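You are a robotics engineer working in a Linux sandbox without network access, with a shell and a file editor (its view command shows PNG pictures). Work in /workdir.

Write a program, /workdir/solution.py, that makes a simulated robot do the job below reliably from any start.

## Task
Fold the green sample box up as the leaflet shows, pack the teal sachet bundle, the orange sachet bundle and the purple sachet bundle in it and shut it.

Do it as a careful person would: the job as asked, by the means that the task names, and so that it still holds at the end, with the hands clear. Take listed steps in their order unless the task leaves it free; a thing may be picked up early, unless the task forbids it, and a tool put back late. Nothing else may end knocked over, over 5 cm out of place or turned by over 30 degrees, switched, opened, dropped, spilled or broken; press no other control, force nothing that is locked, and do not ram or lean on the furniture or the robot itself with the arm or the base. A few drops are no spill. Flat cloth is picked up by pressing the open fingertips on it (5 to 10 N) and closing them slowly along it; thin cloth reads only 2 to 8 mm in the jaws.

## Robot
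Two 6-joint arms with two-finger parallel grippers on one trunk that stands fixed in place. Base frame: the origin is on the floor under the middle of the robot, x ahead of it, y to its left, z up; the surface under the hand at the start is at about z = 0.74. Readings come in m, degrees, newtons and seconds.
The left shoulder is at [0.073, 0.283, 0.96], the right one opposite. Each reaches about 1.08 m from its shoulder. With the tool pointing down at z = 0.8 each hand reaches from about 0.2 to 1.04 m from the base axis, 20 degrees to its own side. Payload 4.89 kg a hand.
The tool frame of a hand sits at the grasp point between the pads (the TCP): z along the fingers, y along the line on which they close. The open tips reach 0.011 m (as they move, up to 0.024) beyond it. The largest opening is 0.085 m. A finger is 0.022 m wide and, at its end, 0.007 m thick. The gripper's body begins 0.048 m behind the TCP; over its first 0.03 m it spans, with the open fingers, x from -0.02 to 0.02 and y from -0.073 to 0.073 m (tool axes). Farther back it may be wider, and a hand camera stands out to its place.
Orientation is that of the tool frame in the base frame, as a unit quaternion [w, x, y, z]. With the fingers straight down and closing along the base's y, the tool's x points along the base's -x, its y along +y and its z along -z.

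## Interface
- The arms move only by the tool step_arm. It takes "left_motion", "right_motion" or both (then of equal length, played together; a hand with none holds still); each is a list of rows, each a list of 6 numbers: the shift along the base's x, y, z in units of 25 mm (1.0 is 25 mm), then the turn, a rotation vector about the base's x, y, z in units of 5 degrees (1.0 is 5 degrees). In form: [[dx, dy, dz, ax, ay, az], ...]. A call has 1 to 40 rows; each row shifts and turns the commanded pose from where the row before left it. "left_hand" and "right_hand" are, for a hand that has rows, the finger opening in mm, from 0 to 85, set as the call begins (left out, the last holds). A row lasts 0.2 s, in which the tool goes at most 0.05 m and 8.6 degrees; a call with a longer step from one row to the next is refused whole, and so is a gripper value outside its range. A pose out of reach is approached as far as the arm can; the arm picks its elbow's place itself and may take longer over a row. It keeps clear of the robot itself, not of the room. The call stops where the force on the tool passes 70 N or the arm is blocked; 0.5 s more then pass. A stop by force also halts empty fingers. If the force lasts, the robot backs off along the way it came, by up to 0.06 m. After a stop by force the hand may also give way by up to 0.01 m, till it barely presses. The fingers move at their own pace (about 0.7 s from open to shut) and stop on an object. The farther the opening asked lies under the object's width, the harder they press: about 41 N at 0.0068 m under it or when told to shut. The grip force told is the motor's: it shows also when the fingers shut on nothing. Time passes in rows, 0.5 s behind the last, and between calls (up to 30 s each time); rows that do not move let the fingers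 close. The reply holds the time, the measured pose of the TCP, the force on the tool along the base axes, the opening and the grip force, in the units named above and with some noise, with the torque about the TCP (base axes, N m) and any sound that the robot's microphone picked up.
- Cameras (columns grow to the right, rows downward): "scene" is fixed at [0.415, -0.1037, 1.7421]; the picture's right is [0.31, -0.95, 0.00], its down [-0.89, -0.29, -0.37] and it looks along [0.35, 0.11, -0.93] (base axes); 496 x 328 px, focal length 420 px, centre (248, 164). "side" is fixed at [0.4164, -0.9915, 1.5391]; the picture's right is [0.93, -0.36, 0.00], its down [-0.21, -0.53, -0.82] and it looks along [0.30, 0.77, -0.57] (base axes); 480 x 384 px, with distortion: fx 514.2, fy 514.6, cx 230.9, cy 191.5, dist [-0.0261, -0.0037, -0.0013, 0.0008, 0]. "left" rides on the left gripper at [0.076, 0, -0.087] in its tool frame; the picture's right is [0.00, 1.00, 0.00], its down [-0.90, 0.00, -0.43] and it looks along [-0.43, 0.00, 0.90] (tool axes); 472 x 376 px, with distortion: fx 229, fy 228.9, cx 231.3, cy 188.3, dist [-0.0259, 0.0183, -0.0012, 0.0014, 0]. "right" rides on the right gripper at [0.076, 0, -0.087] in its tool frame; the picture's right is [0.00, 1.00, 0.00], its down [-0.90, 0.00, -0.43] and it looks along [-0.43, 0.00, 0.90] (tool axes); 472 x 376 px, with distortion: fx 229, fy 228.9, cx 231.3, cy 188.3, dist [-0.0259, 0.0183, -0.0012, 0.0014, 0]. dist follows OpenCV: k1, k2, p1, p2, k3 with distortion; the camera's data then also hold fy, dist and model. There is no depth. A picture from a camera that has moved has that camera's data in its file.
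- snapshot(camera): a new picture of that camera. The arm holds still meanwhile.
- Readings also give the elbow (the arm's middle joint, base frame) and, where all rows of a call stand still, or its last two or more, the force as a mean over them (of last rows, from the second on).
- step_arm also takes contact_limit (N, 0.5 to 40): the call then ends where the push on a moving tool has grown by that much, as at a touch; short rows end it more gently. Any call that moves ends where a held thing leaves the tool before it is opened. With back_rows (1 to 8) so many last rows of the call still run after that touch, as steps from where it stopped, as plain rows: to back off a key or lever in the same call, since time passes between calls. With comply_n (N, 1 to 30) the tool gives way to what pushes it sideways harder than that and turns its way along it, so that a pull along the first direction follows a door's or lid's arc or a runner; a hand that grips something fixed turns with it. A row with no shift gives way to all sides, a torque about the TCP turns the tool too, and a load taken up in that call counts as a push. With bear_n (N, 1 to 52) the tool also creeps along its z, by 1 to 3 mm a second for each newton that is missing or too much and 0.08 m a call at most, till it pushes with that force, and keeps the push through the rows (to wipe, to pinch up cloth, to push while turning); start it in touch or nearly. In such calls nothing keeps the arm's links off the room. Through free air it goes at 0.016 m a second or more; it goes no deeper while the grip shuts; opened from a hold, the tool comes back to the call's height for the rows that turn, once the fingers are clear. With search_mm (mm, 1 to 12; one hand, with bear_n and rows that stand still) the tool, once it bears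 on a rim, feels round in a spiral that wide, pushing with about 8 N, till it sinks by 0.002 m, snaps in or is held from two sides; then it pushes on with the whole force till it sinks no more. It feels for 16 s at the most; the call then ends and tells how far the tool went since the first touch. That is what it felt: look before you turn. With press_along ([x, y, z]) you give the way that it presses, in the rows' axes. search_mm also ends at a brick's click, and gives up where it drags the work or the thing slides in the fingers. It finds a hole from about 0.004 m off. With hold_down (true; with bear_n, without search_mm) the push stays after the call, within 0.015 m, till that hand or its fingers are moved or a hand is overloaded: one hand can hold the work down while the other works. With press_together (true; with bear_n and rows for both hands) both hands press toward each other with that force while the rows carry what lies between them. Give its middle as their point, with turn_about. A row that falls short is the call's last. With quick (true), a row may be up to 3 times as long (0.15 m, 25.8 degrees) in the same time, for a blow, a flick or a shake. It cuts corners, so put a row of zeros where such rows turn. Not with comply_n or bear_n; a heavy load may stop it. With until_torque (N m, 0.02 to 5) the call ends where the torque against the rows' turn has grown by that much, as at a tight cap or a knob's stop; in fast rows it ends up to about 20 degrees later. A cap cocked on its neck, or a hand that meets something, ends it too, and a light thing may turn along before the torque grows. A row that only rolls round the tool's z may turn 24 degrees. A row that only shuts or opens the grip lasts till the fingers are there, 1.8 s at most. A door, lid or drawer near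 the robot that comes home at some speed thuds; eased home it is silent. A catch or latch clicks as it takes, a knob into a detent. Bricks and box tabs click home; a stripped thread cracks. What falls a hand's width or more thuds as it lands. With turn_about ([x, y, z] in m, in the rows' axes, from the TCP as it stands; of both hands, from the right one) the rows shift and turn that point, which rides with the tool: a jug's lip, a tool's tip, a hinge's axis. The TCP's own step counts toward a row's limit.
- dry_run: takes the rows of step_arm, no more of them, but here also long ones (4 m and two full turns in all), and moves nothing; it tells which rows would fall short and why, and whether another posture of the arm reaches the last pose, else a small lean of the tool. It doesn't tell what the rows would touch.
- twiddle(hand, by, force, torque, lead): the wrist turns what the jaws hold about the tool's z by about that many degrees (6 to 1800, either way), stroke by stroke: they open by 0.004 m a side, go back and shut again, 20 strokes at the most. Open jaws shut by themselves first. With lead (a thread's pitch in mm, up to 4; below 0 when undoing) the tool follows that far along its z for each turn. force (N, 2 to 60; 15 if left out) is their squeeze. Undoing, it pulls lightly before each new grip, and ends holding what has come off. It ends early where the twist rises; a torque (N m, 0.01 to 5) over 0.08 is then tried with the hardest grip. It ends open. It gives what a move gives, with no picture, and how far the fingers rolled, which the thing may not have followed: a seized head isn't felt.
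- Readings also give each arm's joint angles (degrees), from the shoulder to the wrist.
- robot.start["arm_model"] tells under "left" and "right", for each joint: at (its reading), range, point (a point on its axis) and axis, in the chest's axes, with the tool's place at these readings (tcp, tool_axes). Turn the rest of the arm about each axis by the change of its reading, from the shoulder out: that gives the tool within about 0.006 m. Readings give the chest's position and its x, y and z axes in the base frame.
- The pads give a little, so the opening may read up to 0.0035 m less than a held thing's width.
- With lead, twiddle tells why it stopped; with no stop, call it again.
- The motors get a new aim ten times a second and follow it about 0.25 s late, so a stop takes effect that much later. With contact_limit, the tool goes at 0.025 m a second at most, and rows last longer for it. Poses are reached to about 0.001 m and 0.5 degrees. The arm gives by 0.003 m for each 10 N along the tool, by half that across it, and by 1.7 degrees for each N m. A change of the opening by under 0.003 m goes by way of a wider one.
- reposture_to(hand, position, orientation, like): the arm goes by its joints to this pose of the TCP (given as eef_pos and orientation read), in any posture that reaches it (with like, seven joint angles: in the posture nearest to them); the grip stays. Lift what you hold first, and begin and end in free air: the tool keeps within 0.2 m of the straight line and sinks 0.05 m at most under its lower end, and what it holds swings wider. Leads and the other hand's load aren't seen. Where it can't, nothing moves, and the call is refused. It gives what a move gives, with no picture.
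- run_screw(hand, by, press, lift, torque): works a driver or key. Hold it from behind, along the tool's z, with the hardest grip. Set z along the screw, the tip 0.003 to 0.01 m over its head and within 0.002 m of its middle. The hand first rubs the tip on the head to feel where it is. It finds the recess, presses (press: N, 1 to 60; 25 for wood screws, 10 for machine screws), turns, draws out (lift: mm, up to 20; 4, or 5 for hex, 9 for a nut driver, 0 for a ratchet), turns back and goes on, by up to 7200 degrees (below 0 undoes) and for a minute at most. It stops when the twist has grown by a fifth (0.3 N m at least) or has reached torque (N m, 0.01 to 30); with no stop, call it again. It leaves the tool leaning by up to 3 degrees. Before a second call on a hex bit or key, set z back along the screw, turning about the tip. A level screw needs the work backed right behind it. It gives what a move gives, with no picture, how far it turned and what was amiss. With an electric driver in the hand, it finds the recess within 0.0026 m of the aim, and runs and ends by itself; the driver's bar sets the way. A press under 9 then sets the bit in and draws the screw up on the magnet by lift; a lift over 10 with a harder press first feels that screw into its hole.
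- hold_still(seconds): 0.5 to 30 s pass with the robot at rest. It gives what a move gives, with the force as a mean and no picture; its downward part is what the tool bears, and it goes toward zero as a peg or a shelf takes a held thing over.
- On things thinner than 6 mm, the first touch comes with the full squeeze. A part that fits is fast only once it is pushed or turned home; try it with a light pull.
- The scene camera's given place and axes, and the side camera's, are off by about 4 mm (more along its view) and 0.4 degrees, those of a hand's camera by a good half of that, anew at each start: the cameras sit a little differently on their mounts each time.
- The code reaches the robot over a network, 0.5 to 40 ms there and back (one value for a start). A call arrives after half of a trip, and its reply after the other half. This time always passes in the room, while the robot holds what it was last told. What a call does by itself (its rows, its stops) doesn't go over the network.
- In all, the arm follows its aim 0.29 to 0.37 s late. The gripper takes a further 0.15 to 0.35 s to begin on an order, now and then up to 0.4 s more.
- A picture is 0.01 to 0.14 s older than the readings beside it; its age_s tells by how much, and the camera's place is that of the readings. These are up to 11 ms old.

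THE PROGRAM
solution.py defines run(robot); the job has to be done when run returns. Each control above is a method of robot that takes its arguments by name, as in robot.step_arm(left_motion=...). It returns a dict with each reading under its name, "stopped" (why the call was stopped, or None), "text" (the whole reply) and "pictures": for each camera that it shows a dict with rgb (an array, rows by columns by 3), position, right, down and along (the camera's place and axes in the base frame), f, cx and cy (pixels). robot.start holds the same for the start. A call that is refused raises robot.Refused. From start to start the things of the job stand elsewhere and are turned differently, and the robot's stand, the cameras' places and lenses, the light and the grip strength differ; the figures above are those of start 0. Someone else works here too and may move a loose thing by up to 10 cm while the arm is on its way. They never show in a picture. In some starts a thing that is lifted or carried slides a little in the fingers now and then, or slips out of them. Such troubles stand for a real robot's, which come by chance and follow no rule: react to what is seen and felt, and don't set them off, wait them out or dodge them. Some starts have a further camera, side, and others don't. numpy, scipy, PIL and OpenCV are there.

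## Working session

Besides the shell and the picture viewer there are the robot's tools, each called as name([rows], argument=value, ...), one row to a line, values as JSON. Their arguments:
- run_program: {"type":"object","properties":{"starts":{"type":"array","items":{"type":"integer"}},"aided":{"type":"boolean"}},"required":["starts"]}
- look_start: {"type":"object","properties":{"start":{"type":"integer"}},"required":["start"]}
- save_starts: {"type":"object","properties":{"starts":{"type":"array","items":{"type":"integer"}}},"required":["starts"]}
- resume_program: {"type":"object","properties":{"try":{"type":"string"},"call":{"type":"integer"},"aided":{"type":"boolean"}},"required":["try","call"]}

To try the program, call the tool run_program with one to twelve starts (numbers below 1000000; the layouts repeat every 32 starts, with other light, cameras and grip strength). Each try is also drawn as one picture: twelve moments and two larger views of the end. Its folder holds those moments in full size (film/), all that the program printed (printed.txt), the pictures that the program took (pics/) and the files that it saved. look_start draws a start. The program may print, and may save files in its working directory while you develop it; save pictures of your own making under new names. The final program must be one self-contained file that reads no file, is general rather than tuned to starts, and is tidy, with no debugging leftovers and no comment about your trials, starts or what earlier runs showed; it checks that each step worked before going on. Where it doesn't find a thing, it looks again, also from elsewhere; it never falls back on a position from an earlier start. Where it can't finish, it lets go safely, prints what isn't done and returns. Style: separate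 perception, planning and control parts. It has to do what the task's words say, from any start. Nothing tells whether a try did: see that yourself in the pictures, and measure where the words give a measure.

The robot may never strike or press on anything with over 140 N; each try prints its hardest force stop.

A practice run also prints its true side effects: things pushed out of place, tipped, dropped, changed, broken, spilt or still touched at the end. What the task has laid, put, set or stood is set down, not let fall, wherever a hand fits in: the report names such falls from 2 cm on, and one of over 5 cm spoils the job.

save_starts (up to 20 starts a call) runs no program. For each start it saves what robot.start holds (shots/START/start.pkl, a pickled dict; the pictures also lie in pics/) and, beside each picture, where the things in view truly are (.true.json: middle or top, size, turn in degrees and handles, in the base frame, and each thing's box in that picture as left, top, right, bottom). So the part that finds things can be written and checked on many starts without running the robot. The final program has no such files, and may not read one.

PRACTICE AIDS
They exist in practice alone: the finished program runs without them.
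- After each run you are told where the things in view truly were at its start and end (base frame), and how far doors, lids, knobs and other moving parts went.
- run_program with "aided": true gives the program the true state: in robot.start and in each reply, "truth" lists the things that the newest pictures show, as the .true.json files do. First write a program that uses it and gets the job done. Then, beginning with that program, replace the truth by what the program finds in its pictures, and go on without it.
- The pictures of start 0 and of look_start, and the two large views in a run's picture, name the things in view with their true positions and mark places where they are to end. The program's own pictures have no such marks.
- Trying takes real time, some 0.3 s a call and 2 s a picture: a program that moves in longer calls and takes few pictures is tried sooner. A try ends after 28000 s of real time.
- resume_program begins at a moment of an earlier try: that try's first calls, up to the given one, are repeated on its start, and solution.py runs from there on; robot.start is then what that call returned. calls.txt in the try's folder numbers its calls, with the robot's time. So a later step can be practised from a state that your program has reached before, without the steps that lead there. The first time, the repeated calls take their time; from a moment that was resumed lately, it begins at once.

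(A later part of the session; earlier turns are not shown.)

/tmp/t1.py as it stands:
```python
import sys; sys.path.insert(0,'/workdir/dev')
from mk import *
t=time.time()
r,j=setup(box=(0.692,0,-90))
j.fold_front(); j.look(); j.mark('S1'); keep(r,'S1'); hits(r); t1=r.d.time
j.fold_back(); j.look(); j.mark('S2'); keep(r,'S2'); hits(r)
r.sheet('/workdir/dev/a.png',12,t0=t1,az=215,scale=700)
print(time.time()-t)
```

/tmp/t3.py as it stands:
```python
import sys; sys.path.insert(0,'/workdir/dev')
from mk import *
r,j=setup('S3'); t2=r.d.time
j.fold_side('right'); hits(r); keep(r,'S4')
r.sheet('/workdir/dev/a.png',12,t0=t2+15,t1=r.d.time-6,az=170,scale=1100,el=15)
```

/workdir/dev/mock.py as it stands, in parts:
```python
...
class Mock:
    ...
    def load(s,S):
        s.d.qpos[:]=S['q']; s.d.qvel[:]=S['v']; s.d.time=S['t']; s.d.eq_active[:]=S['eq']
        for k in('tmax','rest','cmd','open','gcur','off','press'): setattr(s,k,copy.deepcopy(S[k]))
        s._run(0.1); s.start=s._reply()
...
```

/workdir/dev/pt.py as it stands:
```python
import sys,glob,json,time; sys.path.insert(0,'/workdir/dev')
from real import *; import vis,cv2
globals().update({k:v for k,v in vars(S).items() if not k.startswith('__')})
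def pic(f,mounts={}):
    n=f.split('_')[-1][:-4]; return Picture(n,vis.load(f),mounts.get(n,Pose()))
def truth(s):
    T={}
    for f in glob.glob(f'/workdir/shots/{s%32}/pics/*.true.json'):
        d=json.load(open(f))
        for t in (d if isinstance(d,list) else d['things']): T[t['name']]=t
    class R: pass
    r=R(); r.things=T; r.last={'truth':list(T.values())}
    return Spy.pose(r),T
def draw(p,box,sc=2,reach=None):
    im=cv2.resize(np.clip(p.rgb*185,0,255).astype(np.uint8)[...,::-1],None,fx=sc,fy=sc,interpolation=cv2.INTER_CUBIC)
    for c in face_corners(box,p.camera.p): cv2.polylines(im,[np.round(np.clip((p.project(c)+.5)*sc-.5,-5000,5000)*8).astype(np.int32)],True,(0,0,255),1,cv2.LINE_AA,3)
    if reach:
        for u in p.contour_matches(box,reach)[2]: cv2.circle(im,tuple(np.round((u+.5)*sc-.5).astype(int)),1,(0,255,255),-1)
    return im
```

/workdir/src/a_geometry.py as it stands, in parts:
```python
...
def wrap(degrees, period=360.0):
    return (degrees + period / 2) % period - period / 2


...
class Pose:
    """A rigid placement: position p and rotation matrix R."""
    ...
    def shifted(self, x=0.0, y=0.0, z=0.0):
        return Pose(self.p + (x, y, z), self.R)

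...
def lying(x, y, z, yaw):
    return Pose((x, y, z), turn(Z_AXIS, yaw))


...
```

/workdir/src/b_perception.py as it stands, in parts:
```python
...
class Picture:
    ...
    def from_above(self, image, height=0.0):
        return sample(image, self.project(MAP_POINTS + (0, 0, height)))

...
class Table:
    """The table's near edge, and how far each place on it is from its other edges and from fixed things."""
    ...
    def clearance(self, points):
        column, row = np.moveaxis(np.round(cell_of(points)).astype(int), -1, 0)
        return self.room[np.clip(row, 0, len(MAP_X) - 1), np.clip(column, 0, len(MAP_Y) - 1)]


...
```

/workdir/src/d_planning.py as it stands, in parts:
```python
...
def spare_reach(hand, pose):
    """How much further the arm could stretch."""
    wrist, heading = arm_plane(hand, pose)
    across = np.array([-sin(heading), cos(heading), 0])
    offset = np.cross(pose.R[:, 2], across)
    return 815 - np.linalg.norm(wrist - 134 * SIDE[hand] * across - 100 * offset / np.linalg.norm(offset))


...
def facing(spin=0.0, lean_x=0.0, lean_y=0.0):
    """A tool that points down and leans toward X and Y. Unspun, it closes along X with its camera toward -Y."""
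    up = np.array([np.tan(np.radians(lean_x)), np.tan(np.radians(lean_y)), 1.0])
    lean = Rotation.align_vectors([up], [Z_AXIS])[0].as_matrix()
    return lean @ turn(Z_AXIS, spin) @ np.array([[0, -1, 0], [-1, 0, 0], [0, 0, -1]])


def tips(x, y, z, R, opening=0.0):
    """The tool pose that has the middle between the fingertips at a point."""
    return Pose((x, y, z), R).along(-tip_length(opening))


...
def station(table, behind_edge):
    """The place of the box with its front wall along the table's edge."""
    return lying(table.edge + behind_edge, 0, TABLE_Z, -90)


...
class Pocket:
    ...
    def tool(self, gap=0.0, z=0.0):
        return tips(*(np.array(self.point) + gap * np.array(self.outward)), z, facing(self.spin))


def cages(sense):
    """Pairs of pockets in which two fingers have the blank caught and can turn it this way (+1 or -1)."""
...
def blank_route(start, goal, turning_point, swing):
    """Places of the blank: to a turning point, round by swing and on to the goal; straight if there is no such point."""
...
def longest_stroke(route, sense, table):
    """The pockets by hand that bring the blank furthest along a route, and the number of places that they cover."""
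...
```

View /workdir/start0/pics/000_scene.png

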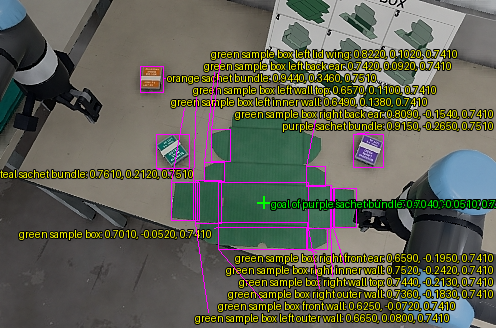

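```bash
cd /workdir/dev; nproc; cat t1.py | head -40; cat sheet.py crop.py; python3 - <<'E'
import pickle
st=pickle.load(open('/workdir/shots/0/start.pkl','rb'))
print(st.keys()); print(st['arm_model']['left'])
E
sed -i '2,4d' t3.py; cat t3.py | head -4
```

```text
2
from pt import *
from collections import defaultdict
res=defaultdict(list)
for s in(26,2,9):
    fs=[f for f in sorted(glob.glob(f'/workdir/runs/036_start{s}/pics/*.png')) if f.endswith(('left.png','right.png'))][:8]
    P=[pic(f) for f in fs]; tp,T=truth(s); t0=time.time()
    b=search_box(P[:4],Box(lying(800,0,740,0)),range(0,360,6)); b,_=fit_box(P,b); b2,M=fit_box(P,b,cameras=('left','right'),reaches=(5,3,3))
    print(s,(b.pose.p-tp.p)[:2],(b2.pose.p-tp.p)[:2],round(wrap(b2.pose.yaw-tp.yaw),2),{k:leg(Pose(),m)*[1,1,1,10,10,10] for k,m in M.items()},round(time.time()-t0,1))
    P=[pic(f,M) for f in fs]
    print('  single',[tuple((fit_box([p],b2,reaches=(3,))[0].pose.p-b2.pose.p)[:2].round(1).tolist()) for p in P])
    for p in P[2:]:
        pan,flat,pix,nor=p.contour_matches(b2,3); q=b2.pose.inverse()(p.locate(pix,743))
        for n,f,g in zip(pan,flat,q):
            pts,out=RIMS[n]; k=np.argmin(np.linalg.norm(pts-f[:2],axis=1)); res[(n.replace('left ','').replace('right ',''),round(abs(f[0])),round(f[1]),)].append((g-f)[:2]@out[k])
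    if s==2: cv2.imwrite('/workdir/dev/a.png',np.vstack([draw(P[k],b2,3,3)[:640] for k in(2,7)]))
last=None
for k in sorted(res):
    if k[0]!=last: print('\n',k[0],end=': '); last=k[0]
    if len(res[k])>5 and (abs(np.median(res[k]))>.7 ): print(f'({k[1]},{k[2]}){np.median(res[k]):+.1f}',end=' ')
import sys
from PIL import Image, ImageDraw
def sheet(files,out,cols=4,scale=1.0,labels=None):
    ims=[Image.open(f).convert('RGB') for f in files]
    w=int(max(i.width for i in ims)*scale); h=int(max(i.height for i in ims)*scale)
    rows=(len(ims)+cols-1)//cols
    S=Image.new('RGB',(w*cols,h*rows))
    for k,im in enumerate(ims):
        im=im.resize((int(im.width*scale),int(im.height*scale)),Image.LANCZOS)
        ImageDraw.Draw(im).text((3,3),labels[k] if labels else files[k][-28:],fill=(255,255,0))
        S.paste(im,((k%cols)*w,(k//cols)*h))
    S.save(out)
if __name__=='__main__':
    sheet(sys.argv[4:],sys.argv[1],int(sys.argv[2]),float(sys.argv[3]))
import sys,cv2,numpy as np
# crop.py out cols scale x0 y0 x1 y1 files
o,c,s=sys.argv[1],int(sys.argv[2]),float(sys.argv[3]); x0,y0,x1,y1=map(int,sys.argv[4:8]); I=[]
for f in sys.argv[8:]:
    i=cv2.resize(cv2.imread(f)[y0:y1,x0:x1],None,fx=s,fy=s,interpolation=cv2.INTER_CUBIC); cv2.putText(i,f.split('/')[-1],(2,12),0,.4,(0,255,255),1); I.append(i)
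while len(I)%c: I.append(I[0]*0)
cv2.imwrite(o,np.vstack([np.hstack(I[k:k+c]) for k in range(0,len(I),c)]))
dict_keys(['stopped', 'text', 'time', 'left_eef_pos', 'left_orientation', 'left_force', 'left_moment', 'left_opening', 'left_grasp_force', 'left_joint angles', 'left_elbow', 'right_eef_pos', 'right_orientation', 'right_force', 'right_moment', 'right_opening', 'right_grasp_force', 'right_joint angles', 'right_elbow', 'chest position', 'chest axes', 'pictures', 'arm_model'])
{'at': [-5.29, 18.94, 0.0, 85.69, 104.63, 89.98, -5.28], 'range': [[-170.0, 170.0], [-95.0, 112.0], [0.0, 0.0], [2.0, 164.0], [-66.0, 273.0], [-170.0, 170.0], [-175.0, 175.0]], 'point': [[0.06, 0.42, 0.0], [0.0727, 0.2826, 0.0], [0.0727, 0.2826, 0.0], [0.198, 0.4257, 0.402], [0.5757, 0.4607, 0.303], [0.5874, 0.3342, 0.303], [0.687, 0.3434, 0.203]], 'axis': [[0.0, 0.0, -1.0], [-0.0921, 0.9957, 0.0], [0.0, 0.0, 0.0], [-0.0921, 0.9957, 0.0], [0.0921, -0.9957, 0.0], [0.9957, 0.0921, 0.0], [0.0, 0.0003, 1.0]], 'slides': [False, False, False, False, False, False, False], 'tcp': [0.687, 0.3434, 0.061], 'tool_axes': [[-1.0, 0.0, 0.0], [0.0, 1.0, -0.0003], [0.0, -0.0003, -1.0]]}
from pt import *
H=Hands(R); print([(wrist_roll(h,H.pose(h)),st[h+'_joint angles'][-1]) for h in SIDE], st['arm_model']['left'].keys() if isinstance(st['arm_model']['left'],dict) else '', [ (j['axis'],j['range']) for j in st['arm_model']['left']['joints']][-1] )
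for s in (range(32) if len(sys.argv)<2 else map(int,sys.argv[1:])):
    P=[pic(f'/workdir/shots/{s}/pics/000_{c}.png') for c in('scene','left','right')]; tp,T=truth(s); t0=time.time()
```

```bash
cd /workdir/dev; sed -i '2d' t3.py; timeout 570 python3 t3.py 2>&1 | tail -40
```

```text
0 -75  pr52/72>29(940,-280) [-160,-64 160,64 9/9] 3s
1 -81  [-160,-64 160,64 7/7] 2s
2 144  the blank cannot be slid to the table's edge 2s
3 -65  pr52/72>101(740,-320) [-160,-64 160,64 14/14] 3s
4 150  tl52/72>175(760,320) ol52/72>104(920,260) [160,-64 -128,111 23/59] [-160,-64 104,211 32/32] 9s
5 -105  pr52/72>90(780,-240) [-160,64 160,-64 13/13] 3s
6 123  the blank cannot be slid to the table's edge 5s
7 -47  ol52/72>58(660,360) [-104,211 160,-64 19/19] 5s
8 -110  [-160,64 160,-64 11/11] 2s
9 -107  pr52/72>47(840,-320) [-160,64 160,-64 12/12] NOPACKorange 3s
10 -84  ol52/72>45(840,220) [-160,-64 160,64 9/9] 3s
11 96  the blank cannot be slid to the table's edge 6s
12 98  the blank cannot be slid to the table's edge 5s
13 93  tl52/72>56(660,360) [160,-64 -160,64 36/72] [-160,-64 104,211 32/35] [-128,111 128,111 4/4] 16s
14 -126  ol52/72>146(740,340) [-160,-64 104,211 21/21] 4s
15 119  tl52/72>138(940,240) pr52/72>48(860,-400) [160,-64 -128,111 35/71] [-160,-64 104,211 34/34] 25s
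16 -102  [-160,64 160,-64 12/12] NOPACKorange 2s
17 99  the blank cannot be slid to the table's edge 5s
18 -67  pr52/72>19(940,-160) [-160,-64 160,64 13/13] 4s
19 -60  [-104,211 160,-64 16/16] 2s
20 -101  [-160,64 160,-64 17/17] 2s
21 -91  [-160,64 160,-64 15/15] 2s
22 -67  [-128,111 128,111 10/10] 2s
23 -115  [-160,64 160,-64 14/14] 2s
24 98  ol52/72>231(900,260) [160,64 -160,-64 53/89] [-104,211 160,-64 34/34] NOPACKpurple 16s
25 51  the blank cannot be slid to the table's edge 4s
26 -128  tl52/72>22(800,280) [-160,-64 104,211 17/17] 4s
27 -83  tl52/72>64(760,300) [-160,-64 160,64 13/13] 4s
28 -86  [-160,-64 160,64 13/13] 2s
29 116  pr52/72>34(800,-320) [160,-64 -128,111 29/65] [-160,-64 104,211 34/34] 13s
30 -82  pr52/72>26(800,-320) [-160,-64 160,64 6/6] 3s
31 -75  tl52/72>51(800,220) [-160,-64 160,64 15/15] 3s
```

```bash
cd /workdir/dev; cat > t4.py <<'E'
from pt import *
ims=[]
for s in map(int,sys.argv[1:]):
    P=[pic(f'/workdir/shots/{s}/pics/000_{c}.png') for c in('scene','left','right')]; tp,T=truth(s)
    B={c:lying(*np.array(T[c+' sachet bundle']['centre'][:2])*1000,740,T[c+' sachet bundle']['yaw']) for c in('teal','orange','purple')}
    tb=Table(P,Box(tp),B); goal=station(tb,67); start=tp
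    print(s,tp.p,round(tp.yaw),'edge',tb.edge,'mid',start(BLANK_MIDDLE),'clear',tb.clearance(start(BLANK_RIM)).min(),{c[0]:B[c].p[:2] for c in B})
    swing = wrap(goal.yaw - start.yaw)
    room = min(14, tb.clearance(start(BLANK_RIM)).min() - 1)
    for sw in (swing, swing - 360 * np.sign(swing)):
      o=''
      for point in [(tb.edge + x, y) for x in (70,95, 120, 145) for y in (-130, 0, 130)]:
        route = blank_route(start, goal, point, sw)
        cl=min(tb.clearance(place(BLANK_RIM)).min() for place in route)
        strokes, rest = [], route
        while len(rest) > 1 and len(strokes) < 5:
            strokes.append(longest_stroke(rest, 1 if sw > 0 else -1, tb)); rest = rest[max(strokes[-1][0] - 1, 0):]
        o+=f' {point[0]-tb.edge:.0f},{point[1]}:{cl:.0f}/{"-".join(str(k[0]) for k in strokes)}/{len(rest)}'
      print('  ',round(sw),o)
    im=np.clip(P[0].from_above(P[0].rgb)*185,0,255).astype(np.uint8)[...,::-1].copy(); im[(tb.room<6)&(tb.room>0)]=(0,0,255)
    ims.append(im[::-1,::-1])
while len(ims)%3: ims.append(ims[0]*0)
cv2.imwrite('a.png',cv2.resize(np.vstack([np.hstack(ims[k:k+3]) for k in range(0,len(ims),3)]),None,fx=1.4,fy=1.4))
E
python3 t4.py 2 6 11 12 17 25
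```

```text
2 [808.3 -42.3 740. ] 144 edge 626.0 mid [781.6 -78.5 740. ] clear 96.0 {'t': array([778., 309.]), 'o': array([905., 241.]), 'p': array([ 874., -304.])}
   126  70,-130:96/10-1-1-1-1/56 70,0:96/11-1-1-1-1/48 70,130:96/20-1-1-1-1/56 95,-130:96/11-1-1-1-1/52 95,0:96/13-1-1-1-1/43 95,130:96/23-1-1-1-1/52 120,-130:96/13-1-1-1-1/49 120,0:96/15-1-1-1-1/39 120,130:88/25-1-1-1-1/49 145,-130:95/15-1-1-1-1/47 145,0:76/17-1-1-1-1/38 145,130:60/22-1-1-1-1/53
   -234  70,-130:96/15-1-1-1-1/86 70,0:96/16-1-1-1-1/78 70,130:96/25-1-1-1-1/86 95,-130:96/16-1-1-1-1/82 95,0:96/18-1-1-1-1/73 95,130:96/28-1-1-1-1/82 120,-130:96/18-32-1-1-1/48 120,0:96/20-32-1-1-1/38 120,130:88/30-17-16-1-1/48 145,-130:94/20-26-1-1-1/52 145,0:76/22-32-1-1-1/37 145,130:60/33-20-13-1-1/46
6 [825.1 -23.9 740. ] 123 edge 626.0 mid [787.3 -48.4 740. ] clear 98.36279 {'t': array([910., 219.]), 'o': array([914., 360.]), 'p': array([ 815., -368.])}
   147  70,-130:98/19-1-1-1-1/55 70,0:98/17-1-1-1-1/47 70,130:98/25-1-1-1-1/55 95,-130:98/20-1-1-1-1/51 95,0:98/18-1-1-1-1/42 95,130:98/27-1-1-1-1/51 120,-130:96/22-1-1-1-1/48 120,0:98/20-1-1-1-1/38 120,130:98/30-1-1-1-1/48 145,-130:72/24-1-1-1-1/46 145,0:84/22-1-1-1-1/37 145,130:98/26-1-1-1-1/52
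   -213  70,-130:98/10-1-1-1-1/87 70,0:98/8-1-1-1-1/79 70,130:98/15-1-1-1-1/88 95,-130:98/11-1-1-1-1/83 95,0:98/9-1-1-1-1/74 95,130:98/18-1-1-1-1/83 120,-130:97/13-32-1-1-1/49 120,0:98/11-32-1-1-1/39 120,130:98/21-17-16-1-1/49 145,-130:72/35-6-1-1-1/53 145,0:84/33-13-1-1-1/37 145,130:98/40-16-1-1-1/46
11 [884.1  82.7 740. ] 96 edge 626.0 mid [839.4  77.6 740. ] clear 108.0 {'t': array([794., 381.]), 'o': array([723., 278.]), 'p': array([ 757., -340.])}
   174  70,-130:108/39-1-1-1-1/55 70,0:108/31-1-1-1-1/47 70,130:108/30-1-1-1-1/55 95,-130:108/40-1-1-1-1/51 95,0:108/32-1-1-1-1/42 95,130:108/31-1-1-1-1/51 120,-130:108/42-1-1-1-1/48 120,0:108/34-1-1-1-1/38 120,130:108/32-1-1-1-1/48 145,-130:92/45-1-1-1-1/46 145,0:96/35-1-1-1-1/37 145,130:108/28-1-1-1-1/52
   -186  70,-130:108/21-23-1-1-1/56 70,0:108/13-23-1-1-1/48 70,130:108/13-22-1-1-1/56 95,-130:108/27-18-1-1-1/52 95,0:108/19-18-1-1-1/43 95,130:108/18-18-1-1-1/52 120,-130:108/31-16-1-1-1/49 120,0:108/23-16-1-1-1/39 120,130:108/21-16-1-1-1/49 145,-130:91/38-6-1-1-1/53 145,0:96/28-13-1-1-1/37 145,130:108/27-13-1-1-1/46
12 [866.  -57.1 740. ] 98 edge 678.0 mid [821.5 -63.4 740. ] clear 152.0 {'t': array([739., 205.]), 'o': array([1051.,   52.]), 'p': array([ 897., -356.])}
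   172  70,-130:129/25-1-1-1-1/56 70,0:129/25-1-1-1-1/48 70,130:129/34-1-1-1-1/56 95,-130:124/26-1-1-1-1/52 95,0:117/26-1-1-1-1/43 95,130:129/36-1-1-1-1/52 120,-130:98/28-1-1-1-1/49 120,0:93/28-1-1-1-1/39 120,130:118/33-1-1-1-1/55 145,-130:72/20-13-1-1-1/46 145,0:68/26-1-1-1-1/43 145,130:96/30-1-1-1-1/59
   -188  70,-130:129/8-22-3-1-1/55 70,0:129/8-24-1-1-1/47 70,130:129/15-1-1-1-1/80 95,-130:123/15-17-1-1-1/52 95,0:118/15-17-1-1-1/43 95,130:129/25-17-1-1-1/52 120,-130:99/19-10-1-1-1/54 120,0:92/19-15-1-1-1/39 120,130:121/30-15-1-1-1/49 145,-130:72/25-1-1-1-1/58 145,0:68/25-8-1-1-1/42 145,130:96/36-13-1-1-1/46
17 [875.9 -28.1 740. ] 99 edge 626.0 mid [831.4 -34.8 740. ] clear 56.0 {'t': array([969., 370.]), 'o': array([712., 174.]), 'p': array([ 827., -420.])}
   171  70,-130:56/30-1-1-1-1/56 70,0:56/28-1-1-1-1/48 70,130:56/34-1-1-1-1/56 95,-130:56/32-1-1-1-1/52 95,0:56/29-1-1-1-1/43 95,130:56/36-1-1-1-1/52 120,-130:56/33-1-1-1-1/49 120,0:56/30-1-1-1-1/39 120,130:56/38-1-1-1-1/49 145,-130:44/36-1-1-1-1/46 145,0:54/32-1-1-1-1/37 145,130:56/34-1-1-1-1/53
   -189  70,-130:56/13-24-1-1-1/55 70,0:56/11-24-1-1-1/47 70,130:56/16-25-1-1-1/55 95,-130:56/21-18-1-1-1/51 95,0:56/18-18-1-1-1/42 95,130:56/25-18-1-1-1/51 120,-130:56/24-16-1-1-1/48 120,0:56/21-16-1-1-1/38 120,130:56/29-16-1-1-1/48 145,-130:42/29-7-1-1-1/52 145,0:54/25-13-1-1-1/37 145,130:56/34-13-1-1-1/46
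25 [ 830.  -106.1  740. ] 51 edge 622.0 mid [795.1 -77.8 740. ] clear 109.575195 {'t': array([894., 212.]), 'o': array([1040.,  194.]), 'p': array([ 802., -335.])}
   -141  70,-130:110/16-1-1-1-1/56 70,0:110/17-1-1-1-1/48 70,130:110/26-1-1-1-1/56 95,-130:110/17-1-1-1-1/52 95,0:110/19-1-1-1-1/43 95,130:110/28-1-1-1-1/52 120,-130:110/19-1-1-1-1/49 120,0:110/20-1-1-1-1/39 120,130:110/30-1-1-1-1/49 145,-130:93/15-1-1-1-1/52 145,0:104/22-1-1-1-1/38 145,130:110/33-1-1-1-1/47
   219  70,-130:110/11-1-1-1-1/86 70,0:110/12-1-1-1-1/78 70,130:110/21-1-1-1-1/86 95,-130:110/12-1-1-1-1/82 95,0:110/14-1-1-1-1/73 95,130:110/23-1-1-1-1/82 120,-130:110/14-17-16-1-1/48 120,0:110/15-32-1-1-1/38 120,130:110/25-32-1-1-1/48 145,-130:92/35-12-1-1-1/46 145,0:104/36-13-1-1-1/37 145,130:109/48-6-1-1-1/52
```

View /workdir/dev/a.png

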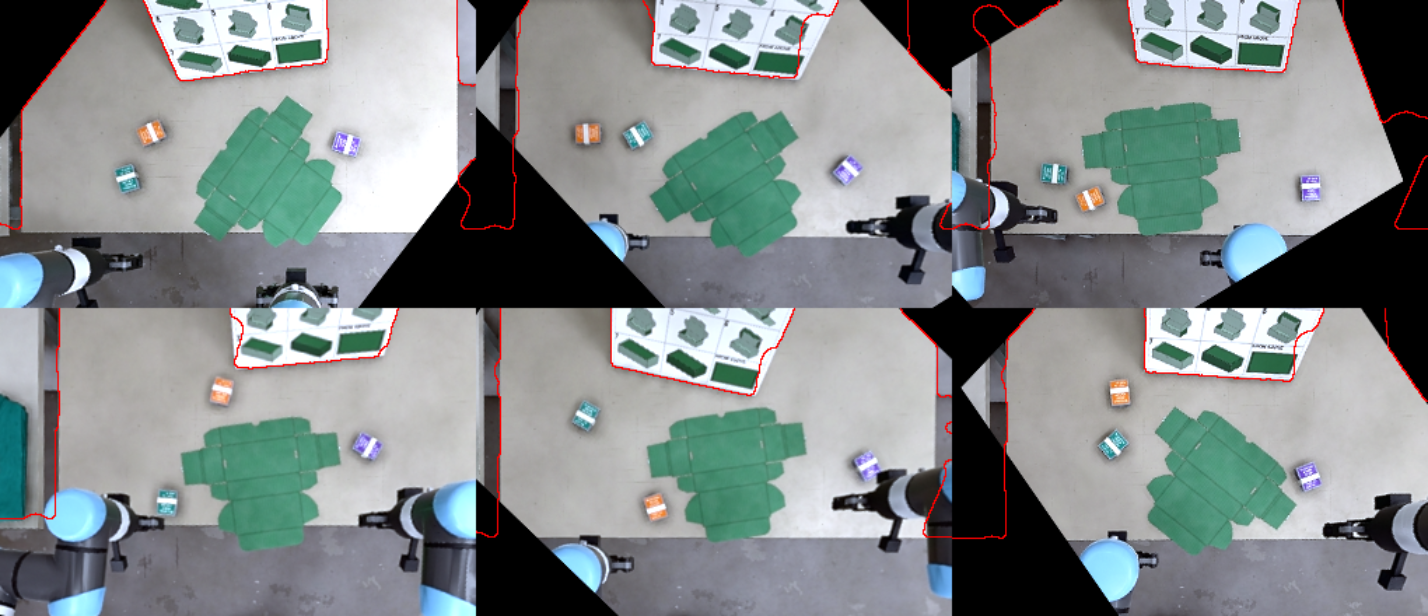

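```bash
cd /workdir/dev; cat > t5.py <<'E'
from pt import *
for h,y in(('left',200),('left',100),('left',0),('left',-100)):
    print(h,y,[ (x,round(spare_reach(h,lying(x,y,740,-90)@tips(0,0,40,facing())))) for x in range(840,961,20)])
for sense in(1,-1):
  for mx in (690,720,750):
    print('sense',sense,'mid x',mx)
    for ci,cage in enumerate(cages(sense)):
        o=''
        for yaw in range(90,271,10) if sense>0 else range(150,-91,-10):
            pl=lying(mx,0,740,yaw)@Pose(-BLANK_MIDDLE)
            ts=sorted([pl@p.tool() for p in cage],key=lambda t:-t.p[1])
            sp=min(spare_reach(h,t.shifted(z=40)) for h,t in zip(SIDE,ts))
            o+=' ---/---' if ts[0].p[1]-ts[1].p[1]<170 else f' {sp:3.0f}/{min(t.p[0] for t in ts):3.0f}'
        print(ci,o)
E
python3 t5.py
```

```text
left 200 [(840, 110), (860, 91), (880, 72), (900, 52), (920, 33), (940, 13), (960, -6)]
left 100 [(840, 78), (860, 59), (880, 40), (900, 21), (920, 3), (940, -16), (960, -35)]
left 0 [(840, 35), (860, 17), (880, -1), (900, -19), (920, -37), (940, -55), (960, -73)]
left -100 [(840, -17), (860, -34), (880, -51), (900, -68), (920, -85), (940, -102), (960, -120)]
sense 1 mid x 690
0  138/672 171/699 204/727 176/704 148/671 121/638  96/606  72/577  52/552 ---/--- ---/--- ---/--- ---/--- ---/--- ---/--- 139/516 167/533 195/555 223/582
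1  138/624 171/647 205/672 228/697 203/671 178/638 153/606 129/577 106/552  85/530 ---/--- ---/--- ---/--- ---/--- ---/--- ---/--- 118/533 141/555 166/582
2  287/624 270/603 250/584 228/569 203/557 ---/--- ---/--- ---/--- ---/--- ---/--- ---/--- ---/--- ---/--- ---/---  75/659  95/683 118/708 141/733 166/756
3  138/524 106/508 ---/--- ---/--- ---/--- ---/--- ---/--- ---/---  45/558  72/586 101/616 133/649 166/683 200/717 193/709 159/676 125/643  94/611  64/582
sense 1 mid x 720
0  109/702 143/729 176/757 148/734 120/701  93/668  68/636  45/607  25/582 ---/--- ---/--- ---/--- ---/--- ---/--- ---/--- 111/546 139/563 167/585 195/612
1  109/654 143/677 177/702 200/727 175/701 150/668 125/636 101/607  78/582  57/560 ---/--- ---/--- ---/--- ---/--- ---/--- ---/---  90/563 114/585 138/612
2  260/654 243/633 223/614 200/599 175/587 ---/--- ---/--- ---/--- ---/--- ---/--- ---/--- ---/--- ---/--- ---/---  48/689  68/713  90/738 114/763 138/786
3  109/554  78/538 ---/--- ---/--- ---/--- ---/--- ---/--- ---/---  18/588  44/616  73/646 104/679 137/713 171/747 164/739 130/706  97/673  65/641  36/612
sense 1 mid x 750
0   81/732 114/759 148/787 119/764  92/731  65/698  40/666  17/637  -3/612 ---/--- ---/--- ---/--- ---/--- ---/--- ---/---  83/576 110/593 139/615 166/642
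1   81/684 114/707 148/732 172/757 147/731 122/698  97/666  73/637  50/612  30/590 ---/--- ---/--- ---/--- ---/--- ---/--- ---/---  62/593  86/615 110/642
2  233/684 215/663 195/644 172/629 147/617 ---/--- ---/--- ---/--- ---/--- ---/--- ---/--- ---/--- ---/--- ---/---  21/719  40/743  62/768  86/793 110/816
3   81/584  49/568 ---/--- ---/--- ---/--- ---/--- ---/--- ---/--- -10/618  16/646  44/676  76/709 109/743 143/777 136/769 101/736  68/703  37/671   8/642
sense -1 mid x 690
0  ---/--- ---/--- ---/---  49/594  76/618 106/644 138/672 171/699 204/727 176/704 148/671 121/638  96/606  72/577  52/552 ---/--- ---/--- ---/--- ---/--- ---/--- ---/--- 139/516 167/533 195/555 223/582
1  ---/--- ---/--- ---/--- ---/---  76/584 106/603 138/624 171/647 205/672 228/697 203/671 178/638 153/606 129/577 106/552  85/530 ---/--- ---/--- ---/--- ---/--- ---/--- ---/--- 118/533 141/555 166/582
2  ---/--- ---/--- 203/557 228/569 250/584 270/603 287/624 270/603 250/584 228/569 203/557 ---/--- ---/--- ---/--- ---/--- ---/--- ---/--- ---/--- ---/--- ---/---  75/659  95/683 118/708 141/733 166/756
3  246/606 278/638 270/630 239/598 205/570 171/545 138/524 106/508 ---/--- ---/--- ---/--- ---/--- ---/--- ---/---  45/558  72/586 101/616 133/649 166/683 200/717 193/709 159/676 125/643  94/611  64/582
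sense -1 mid x 720
0  ---/--- ---/--- ---/---  21/624  48/648  78/674 109/702 143/729 176/757 148/734 120/701  93/668  68/636  45/607  25/582 ---/--- ---/--- ---/--- ---/--- ---/--- ---/--- 111/546 139/563 167/585 195/612
1  ---/--- ---/--- ---/--- ---/---  48/614  78/633 109/654 143/677 177/702 200/727 175/701 150/668 125/636 101/607  78/582  57/560 ---/--- ---/--- ---/--- ---/--- ---/--- ---/---  90/563 114/585 138/612
2  ---/--- ---/--- 175/587 200/599 223/614 243/633 260/654 243/633 223/614 200/599 175/587 ---/--- ---/--- ---/--- ---/--- ---/--- ---/--- ---/--- ---/--- ---/---  48/689  68/713  90/738 114/763 138/786
3  218/636 250/668 242/660 210/628 177/600 143/575 109/554  78/538 ---/--- ---/--- ---/--- ---/--- ---/--- ---/---  18/588  44/616  73/646 104/679 137/713 171/747 164/739 130/706  97/673  65/641  36/612
sense -1 mid x 750
0  ---/--- ---/--- ---/---  -7/654  20/678  49/704  81/732 114/759 148/787 119/764  92/731  65/698  40/666  17/637  -3/612 ---/--- ---/--- ---/--- ---/--- ---/--- ---/---  83/576 110/593 139/615 166/642
1  ---/--- ---/--- ---/--- ---/---  20/644  49/663  81/684 114/707 148/732 172/757 147/731 122/698  97/666  73/637  50/612  30/590 ---/--- ---/--- ---/--- ---/--- ---/--- ---/---  62/593  86/615 110/642
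2  ---/--- ---/--- 147/617 172/629 195/644 215/663 233/684 215/663 195/644 172/629 147/617 ---/--- ---/--- ---/--- ---/--- ---/--- ---/--- ---/--- ---/--- ---/---  21/719  40/743  62/768  86/793 110/816
3  189/666 221/698 213/690 181/658 148/630 114/605  81/584  49/568 ---/--- ---/--- ---/--- ---/--- ---/--- ---/--- -10/618  16/646  44/676  76/709 109/743 143/777 136/769 101/736  68/703  37/671   8/642
```

```bash
cd /workdir; cat solution.py; head -20 runs/020_start22/printed.txt; grep -h TEXT runs/02[5-9]*/printed.txt runs/03*/printed.txt | sort | uniq -c | sort -rn | head; grep -rh -i "heard" runs/*/printed.txt | head -5; cat dev/vis.py | head -30; cat dev/mk.py dev/last.sh; df -h /workdir | tail -1
```

```text
import sys; sys.path.insert(0,"/workdir/dev")
from real import *
globals().update({k:v for k,v in vars(S).items() if not k.startswith('__')})
def run(robot):
    t0=time.time(); print('clock',t0%10000)
    r,j=setup(robot); j.look(); H=j.hands
    c=j.box.pose((0,50,0)); F=lying(min(c[0],800),c[1],740,-90)
    for spin,lx,ly,d in((0,22,-28,420),(90,26,-20,400),(45,35,-10,330)):
        H.follow({h:[F@viewpoint((25*s,0,0),facing(spin*s,lx*s,ly),d)] for h,s in SIDE.items()},grips={'left':0,'right':0})
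        for h in SIDE: r.snapshot(camera=h)
    H.follow({h:[F@tips(300*s,-100,200,facing())] for h,s in SIDE.items()}); j.look()
    c=j.box.pose((0,40,0)); R=F.R@facing()
    for op,f in((0,5),(70,10)):
        p=tips(*c[:2],743,R,op)
        H.move('right',p.shifted(z=80),p.shifted(z=10),grip=op,speed=25); H.touch_down('right',p); j.mark('down')
        rows=[[0]*6]*4+[[0,-.2,0,0,0,0 if op==0 else .6]]*10
        H._call({'right':rows},{},bear_n=f,press_along=[0,0,-1]); H.aim['right']=H.pose('right'); r.snapshot(camera='right'); j.mark('dragged')
        H.move('right',H.pose('right').shifted(z=60))
    print('clock',time.time()%10000,time.time()-t0)
#9 38s front bent d[-0.   2.3 -0.5] yaw1 t0 front=137 lfe=-4 rfe=-4 FL [-1.3 -2.9 33.5] FR [ 0.5 -6.1  2. ]
#13 46s S1 d[-0.4 -0.2  0.5] yaw0 t0 front=79 FL [ 0.9 -0.4  0. ] FR [-0.5  0.3 -0.3]
#18 57s lifted d[-0.4 -0.2 80.5] yaw0 t0 front=51 FL [-0.1 -0.1 -0.2] FR [-1.1 -0.4  0. ]
#21 63s set down d[-0.4 -1.2 13.5] yaw0 t13 front=74 FL [0.4 0.9 0.5] FR [ 1.  -1.1 -0.6]
#27 73s held d[-2.4 -1.2 -0.5] yaw2 t0 front=71 back=10 lid=7 FL [-2.6 -5.6 26.1] FR [ 0.8  0.6 -0.9]
#30 81s first sweep d[-3.4 -1.2  0.5] yaw2 t0 front=71 back=38 FL [0.2 0.  0.3] FR [ 0.8  0.5 -0.3]
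#37 100s back bent d[-2.4 -3.   0.5] yaw0 t0 front=71 back=37? lid=7 FL [ 1.4 -4.3 33.5] FR [0.3 0.4 0.9]
#41 107s S2 d[-0.1 -0.4  0.5] yaw0 t0 front=71 back=76 FL [ 0.9 -5.2 35.6] FR [-0.3  0.2  0. ]
#44 120s right front ear d[-0.   0.6  0.5] yaw0 t0 front=74 back=76? rfe=136 FL [ 1.5 -4.4 35.3] FR [0.6 0.4 0.2]
#48 136s right back ear d[-0.   0.6  0.5] yaw0 t0 front=74? back=70 rfe=79 rbe=137 FL [ 1.3 -4.4 35.1] FR [ 0.7 -0.3  0.1]
   STOP stopped in row 3 (left hand): the held thing left the tool; the commanded pose is now the measured one
#59 161s left front ear d[-0.7 -0.6 -0.5] yaw-1 t0 front=78 back=70 lfe=142 rfe=79 rbe=79 FL [-0.6  0.9  0.5] FR [ 2.5 -8.1 35.1]
#63 177s left back ear d[-0.7  0.4 -0.5] yaw-1 t0 front=78 back=71 lfe=82 lbe=137 rfe=79 rbe=79 FL [-0.8 -0.1  0.4] FR [ 1.8 -6.2 34.2]
#67 187s S3 d[ 0.1 -0.1 -0.5] yaw0 t0 front=78? back=70? lfe=82 lbe=79 rfe=79 rbe=79 FL [-0.  -0.4  0.7] FR [-1.2 -0.6 -0.4]
      3    TEXT heard: click
      1    TEXT right hand out of reach, approached as far as the arm can: row 3 (row 3: joint 3 at its end (1 is at the shoulder); short by 0.01 m and 4.0 degrees)
      1    TEXT right hand out of reach, approached as far as the arm can: row 12 (row 12: joint 3 at its end (1 is at the shoulder); short by 0.008 m and 4.0 degrees)
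      1    TEXT right hand out of reach, approached as far as the arm can: row 1 (row 1: joint 3 at its end (1 is at the shoulder); short by 0.012 m and 1.0 degrees)
      1    TEXT right hand out of reach, approached as far as the arm can: row 1 (row 1: joint 3 at its end (1 is at the shoulder); short by 0.009 m and 5.0 degrees)
      1    TEXT left hand out of reach, approached as far as the arm can: row 15 (row 15: the arm would meet the other arm; short by 0.01 m and 5.0 degrees)
      1    TEXT heard: thud
   TEXT heard: click
heard: click
['stopped', 'text', 'time', 'left_eef_pos', 'left_orientation', 'left_force', 'left_mean force', 'left_moment', 'left_opening', 'left_grasp_force', 'left_joint angles', 'left_elbow', 'right_eef_pos', 'right_orientation', 'right_force', 'right_mean force', 'right_still pressing with', 'right_moment', 'right_opening', 'right_grasp_force', 'right_joint angles', 'right_elbow', "right joints allow a turn about the tool's z of", 'chest position', 'chest axes', 'heard', 'truth', 'pictures']
   TEXT heard: click
   TEXT heard: click
import numpy as np, json, cv2
from PIL import Image
def load(p):
    c=json.load(open(p.replace('.png','.json'))); c={k:(np.array(v) if isinstance(v,list) else v) for k,v in c.items()}
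    c['rgb']=np.array(Image.open(p).convert('RGB')); return c
def project(c,P):
    d=np.asarray(P)-c['position']; z=d@c['along']; x=d@c['right']/z; y=d@c['down']/z
    if 'dist' in c:
        k1,k2,p1,p2,k3=c['dist']; r2=x*x+y*y; g=1+k1*r2+k2*r2*r2+k3*r2**3
        x,y=x*g+2*p1*x*y+p2*(r2+2*x*x),y*g+p1*(r2+2*y*y)+2*p2*x*y
    return np.stack([c['cx']+c['f']*x,c['cy']+c.get('fy',c['f'])*y],-1)
def rect(c,o,ex,ey,xr,yr,res):
    xs=np.arange(xr[0],xr[1],res); ys=np.arange(yr[1],yr[0],-res)
    X,Y=np.meshgrid(xs,ys); P=np.array(o)+X[...,None]*np.array(ex)+Y[...,None]*np.array(ey)
    uv=project(c,P).astype(np.float32)
    return cv2.remap(c['rgb'],uv[...,0],uv[...,1],cv2.INTER_CUBIC)
"""harness: job on the mock with true state"""
import sys,pickle,time; sys.path.insert(0,'/workdir/dev')
import numpy as np, build, mock
np.set_printoptions(precision=1,suppress=True,linewidth=160)
S=build.module()
def ab(n): return ''.join(w[0] for w in n.split()) if ' ' in n else n
class TEyes:
    err=0.8
    def __init__(s,robot): s.r=robot
    def box(s,*a,**k):
        p,R,A=s.r.state(); g=s.r.rng; y=np.degrees(np.arctan2(R[1,0],R[0,0]))
        return S.Box(S.lying(*(p[:2]*1000+g.normal(0,s.err,2)),740,y+g.normal(0,.3*s.err)),{k:v+g.normal(0,s.err) for k,v in A.items()})
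S.Eyes=TEyes
def mark(j,tag):
    r=j.hands.robot; p,R,A=r.state(); B=j.box.pose
    d=B.inverse()(p*1000)-[0,0,1.5]; Q=B.R.T@R
    if not getattr(j,'quiet',0): print(f'{r.d.time:4.0f} {tag:14s} d{d} rpy{S.Rotation.from_matrix(Q).as_rotvec(degrees=True)}',' '.join(f'{ab(k)}={v:.0f}' for k,v in A.items() if abs(v)>2.5),'FL',B.R.T@r.F['left'],'FR',B.R.T@r.F['right'])
    r.tag=tag
S.Job.mark=mark
def setup(load=None,**kw):
    r=mock.Mock(**kw); r.film_dt=.25
    if load: r.load(pickle.load(open(f'/workdir/dev/st_{load}.pkl','rb')))
    j=S.Job(r); j.look(); return r,j
def keep(r,name): pickle.dump(r.save(),open(f'/workdir/dev/st_{name}.pkl','wb'))
def hits(r):
    for k,v in r.hits.items():
        if v>0: print('  hit',k,v)
    r.hits={}
ls -d /workdir/runs/* | tail -1
/dev/vda        252G  1.7G   80G   3% /
```

```bash
cd /workdir; cat runs/036_start26/printed.txt; cat runs/036_start9/printed.txt | head; grep -h -B1 -A3 -E "^(left|right) \[" runs/*/printed.txt | head -20; cat shots/0/pics/000_scene.true.json | head -c 1500; python3 - <<'E'
import pickle
for s in range(32):
    st=pickle.load(open(f'/workdir/shots/{s}/start.pkl','rb'))
    print(s,st['left_eef_pos'],st['right_eef_pos'],st['left_orientation'],st['chest position'],list(st['pictures']))  if s%4==0 else 0
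E
```

```text
clock 1554.226440191269
#14 15s down d[-0.1  0.1 -0.5] yaw0 t0  FL [0.4 0.4 0.6] FR [ 0.3 -0.3  0.8] sp108
#16 18s dragged d[13.6 13.5  0.5] yaw0 t0  FL [-0.4  0.3  0.2] FR [-0.2 -1.5  4. ] sp999
#19 23s down d[13.6 13.5  0.5] yaw0 t0  FL [-0.8  0.2  0.3] FR [-0.7  0.4  1.1] sp109
#21 27s dragged d[47.  30.8 -0.5] yaw6 t0  FL [1.2 0.1 0.3] FR [-2.5 -2.1 11.4] sp999
clock 1622.3399982452393 68.11356043815613
clock 1554.1059849262238
#14 16s down d[ 0.   0.  -0.5] yaw-0 t0  FL [0.2 0.1 0.4] FR [-0.4  0.6  1. ] sp92
#16 20s dragged d[18.2  5.4  0.5] yaw2 t0  FL [ 0.9 -0.1  0.2] FR [-1.1 -0.4  5.4] sp999
#19 25s down d[18.2  5.4  0.5] yaw2 t0  FL [ 0.8  0.2 -0.1] FR [-1.1 -1.3  1.3] sp93
#21 28s dragged d[48.4  9.2 -0.5] yaw6 t0  FL [ 1.1  0.3 -0.5] FR [-3.6 -0.5 11.5] sp999
   STOP stopped in row 2 (right hand): the held thing left the tool; the commanded pose is now the measured one
clock 1623.357310295105 69.2513279914856
   STOP stopped in row 4 (left hand): the force on the tool changed by as much as was asked; the commanded pose now lies on the row's line, as far along as the tool got
left [751.6 161.5 764. ] [-1.  -0.1  0.6]
   STOP stopped in row 4 (right hand): the force on the tool changed by as much as was asked; the commanded pose now lies on the row's line, as far along as the tool go
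right [ 752.5 -204.8  764. ] [0.6 0.6 0.6]
#6 7s caged d[-0.2 -0.  -0.5] yaw-0 t0  FL [-0.5  1.   1.6] FR [-1.  -1.1  2.1]
#7 11s slid d[-41.4 -40.    0.5] yaw-20 t0  FL [-1.7  0.4  3.3] FR [2.2 0.9 3.5]
[698.6   0.7 740. ] -87.60732741638805
--
left [620.8 104.  763.9] [ 0.4 -0.7  0.7]
right [ 883.8 -146.8  763.9] [0.3 0.2 0.2]
#6 8s caged d[-0.2 -0.  -0.5] yaw-0 t0  FL [-0.4 -0.   0.7] FR [-0.7  0.6  0.2]
#7 11s slid d[-41.1 -44.4   0.5] yaw-24 t0  FL [ 0.9 -0.5  0.7] FR [0.3 1.9 2.3]
[694.7  -1.  740. ] -90.79572355273929
{"time_s": 0.0, "things": [{"name": "green sample box", "centre": [0.701, -0.052, 0.741], "size": [0.216, 0.103, 0.003], "yaw": -75.0, "tilt": 0, "foot_top_z": [0.74, 0.743], "box": [218, 182, 308, 227]}, {"name": "teal sachet bundle", "centre": [0.761, 0.212, 0.751], "size": [0.069, 0.052, 0.022], "yaw": -124.0, "tilt": 0, "foot_top_z": [0.74, 0.762], "box": [156, 134, 189, 168]}, {"name": "green sample box inside", "top": [0.704, -0.051, 0.743], "size": [0.172, 0.076], "yaw": -75.0}, {"name": "orange sachet bundle", "centre": [0.944, 0.346, 0.751], "size": [0.069, 0.052, 0.022], "yaw": 16.0, "tilt": 0, "foot_top_z": [0.74, 0.762], "box": [140, 66, 163, 92]}, {"name": "purple sachet bundle", "centre": [0.915, -0.265, 0.751], "size": [0.069, 0.052, 0.022], "yaw": 174.0, "tilt": 0, "foot_top_z": [0.74, 0.762], "box": [353, 134, 383, 167]}, {"name": "green sample box right front ear", "centre": [0.659, -0.195, 0.741], "handles": [[0.667, -0.21, 0.741]], "moves": "turns", "axis": [-0.97, -0.26, 0.0], "pivot": [0.651, -0.174, 0.741], "now": -0.0, "shut_open": [90.0, 0.0], "box": [306, 228, 327, 249]}, {"name": "green sample box right inner wall", "centre": [0.752, -0.242, 0.741], "handles": [[0.757, -0.26, 0.741]], "moves": "turns", "axis": [-0.97, -0.26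, 0.0], "pivot": [0.745, -0.216, 0.741], "now": 0.0, "shut_open": [90.0, 0.0], "box": [333, 188, 356, 227]}, {"name": "green sample box right wall top", "centre": [0.744, -0.213, 0.741], "moves": "turns", "axis": [-0.97, -0.26, 0.0 [0.687, 0.3433, 1.0211] [0.6421, -0.2933, 1.01] [0.0, 0.0, 1.0, 0.0] [0.0001, -0.0, 0.9602] ['scene', 'right', 'left', 'side']
4 [0.5925, 0.1831, 1.0215] [0.6381, -0.2905, 1.0264] [0.0, 0.0, 1.0, 0.0] [0.0001, -0.0002, 0.9602] ['scene', 'right', 'left', 'side']
8 [0.6234, 0.3391, 1.0601] [0.53, -0.1827, 1.038] [0.0, 0.0, 1.0, 0.0] [-0.0, -0.0001, 0.9601] ['scene', 'right', 'left', 'side']
12 [0.6638, 0.2263, 0.9746] [0.6683, -0.3154, 1.017] [0.0, 0.0, 1.0, 0.0] [0.0001, -0.0003, 0.9599] ['scene', 'right', 'left', 'side']
16 [0.5001, 0.3437, 1.0613] [0.6155, -0.1447, 1.0122] [0.0, 0.0, 1.0, 0.0] [-0.0, 0.0, 0.96] ['scene', 'right', 'left', 'side']
20 [0.5716, 0.16, 1.0793] [0.6726, -0.3006, 1.0717] [0.0, 0.0, 1.0, 0.0] [0.0002, -0.0001, 0.9599] ['scene', 'right', 'left', 'side']
24 [0.542, 0.1434, 1.0029] [0.7032, -0.3826, 0.9785] [0.0, 0.0, 1.0, 0.0] [-0.0001, 0.0001, 0.96] ['scene', 'right', 'left', 'side']
28 [0.6108, 0.3431, 1.0441] [0.6504, -0.2273, 1.0743] [0.0, 0.0, 1.0, 0.0] [0.0001, -0.0001, 0.9601] ['scene', 'right', 'left', 'side']
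```

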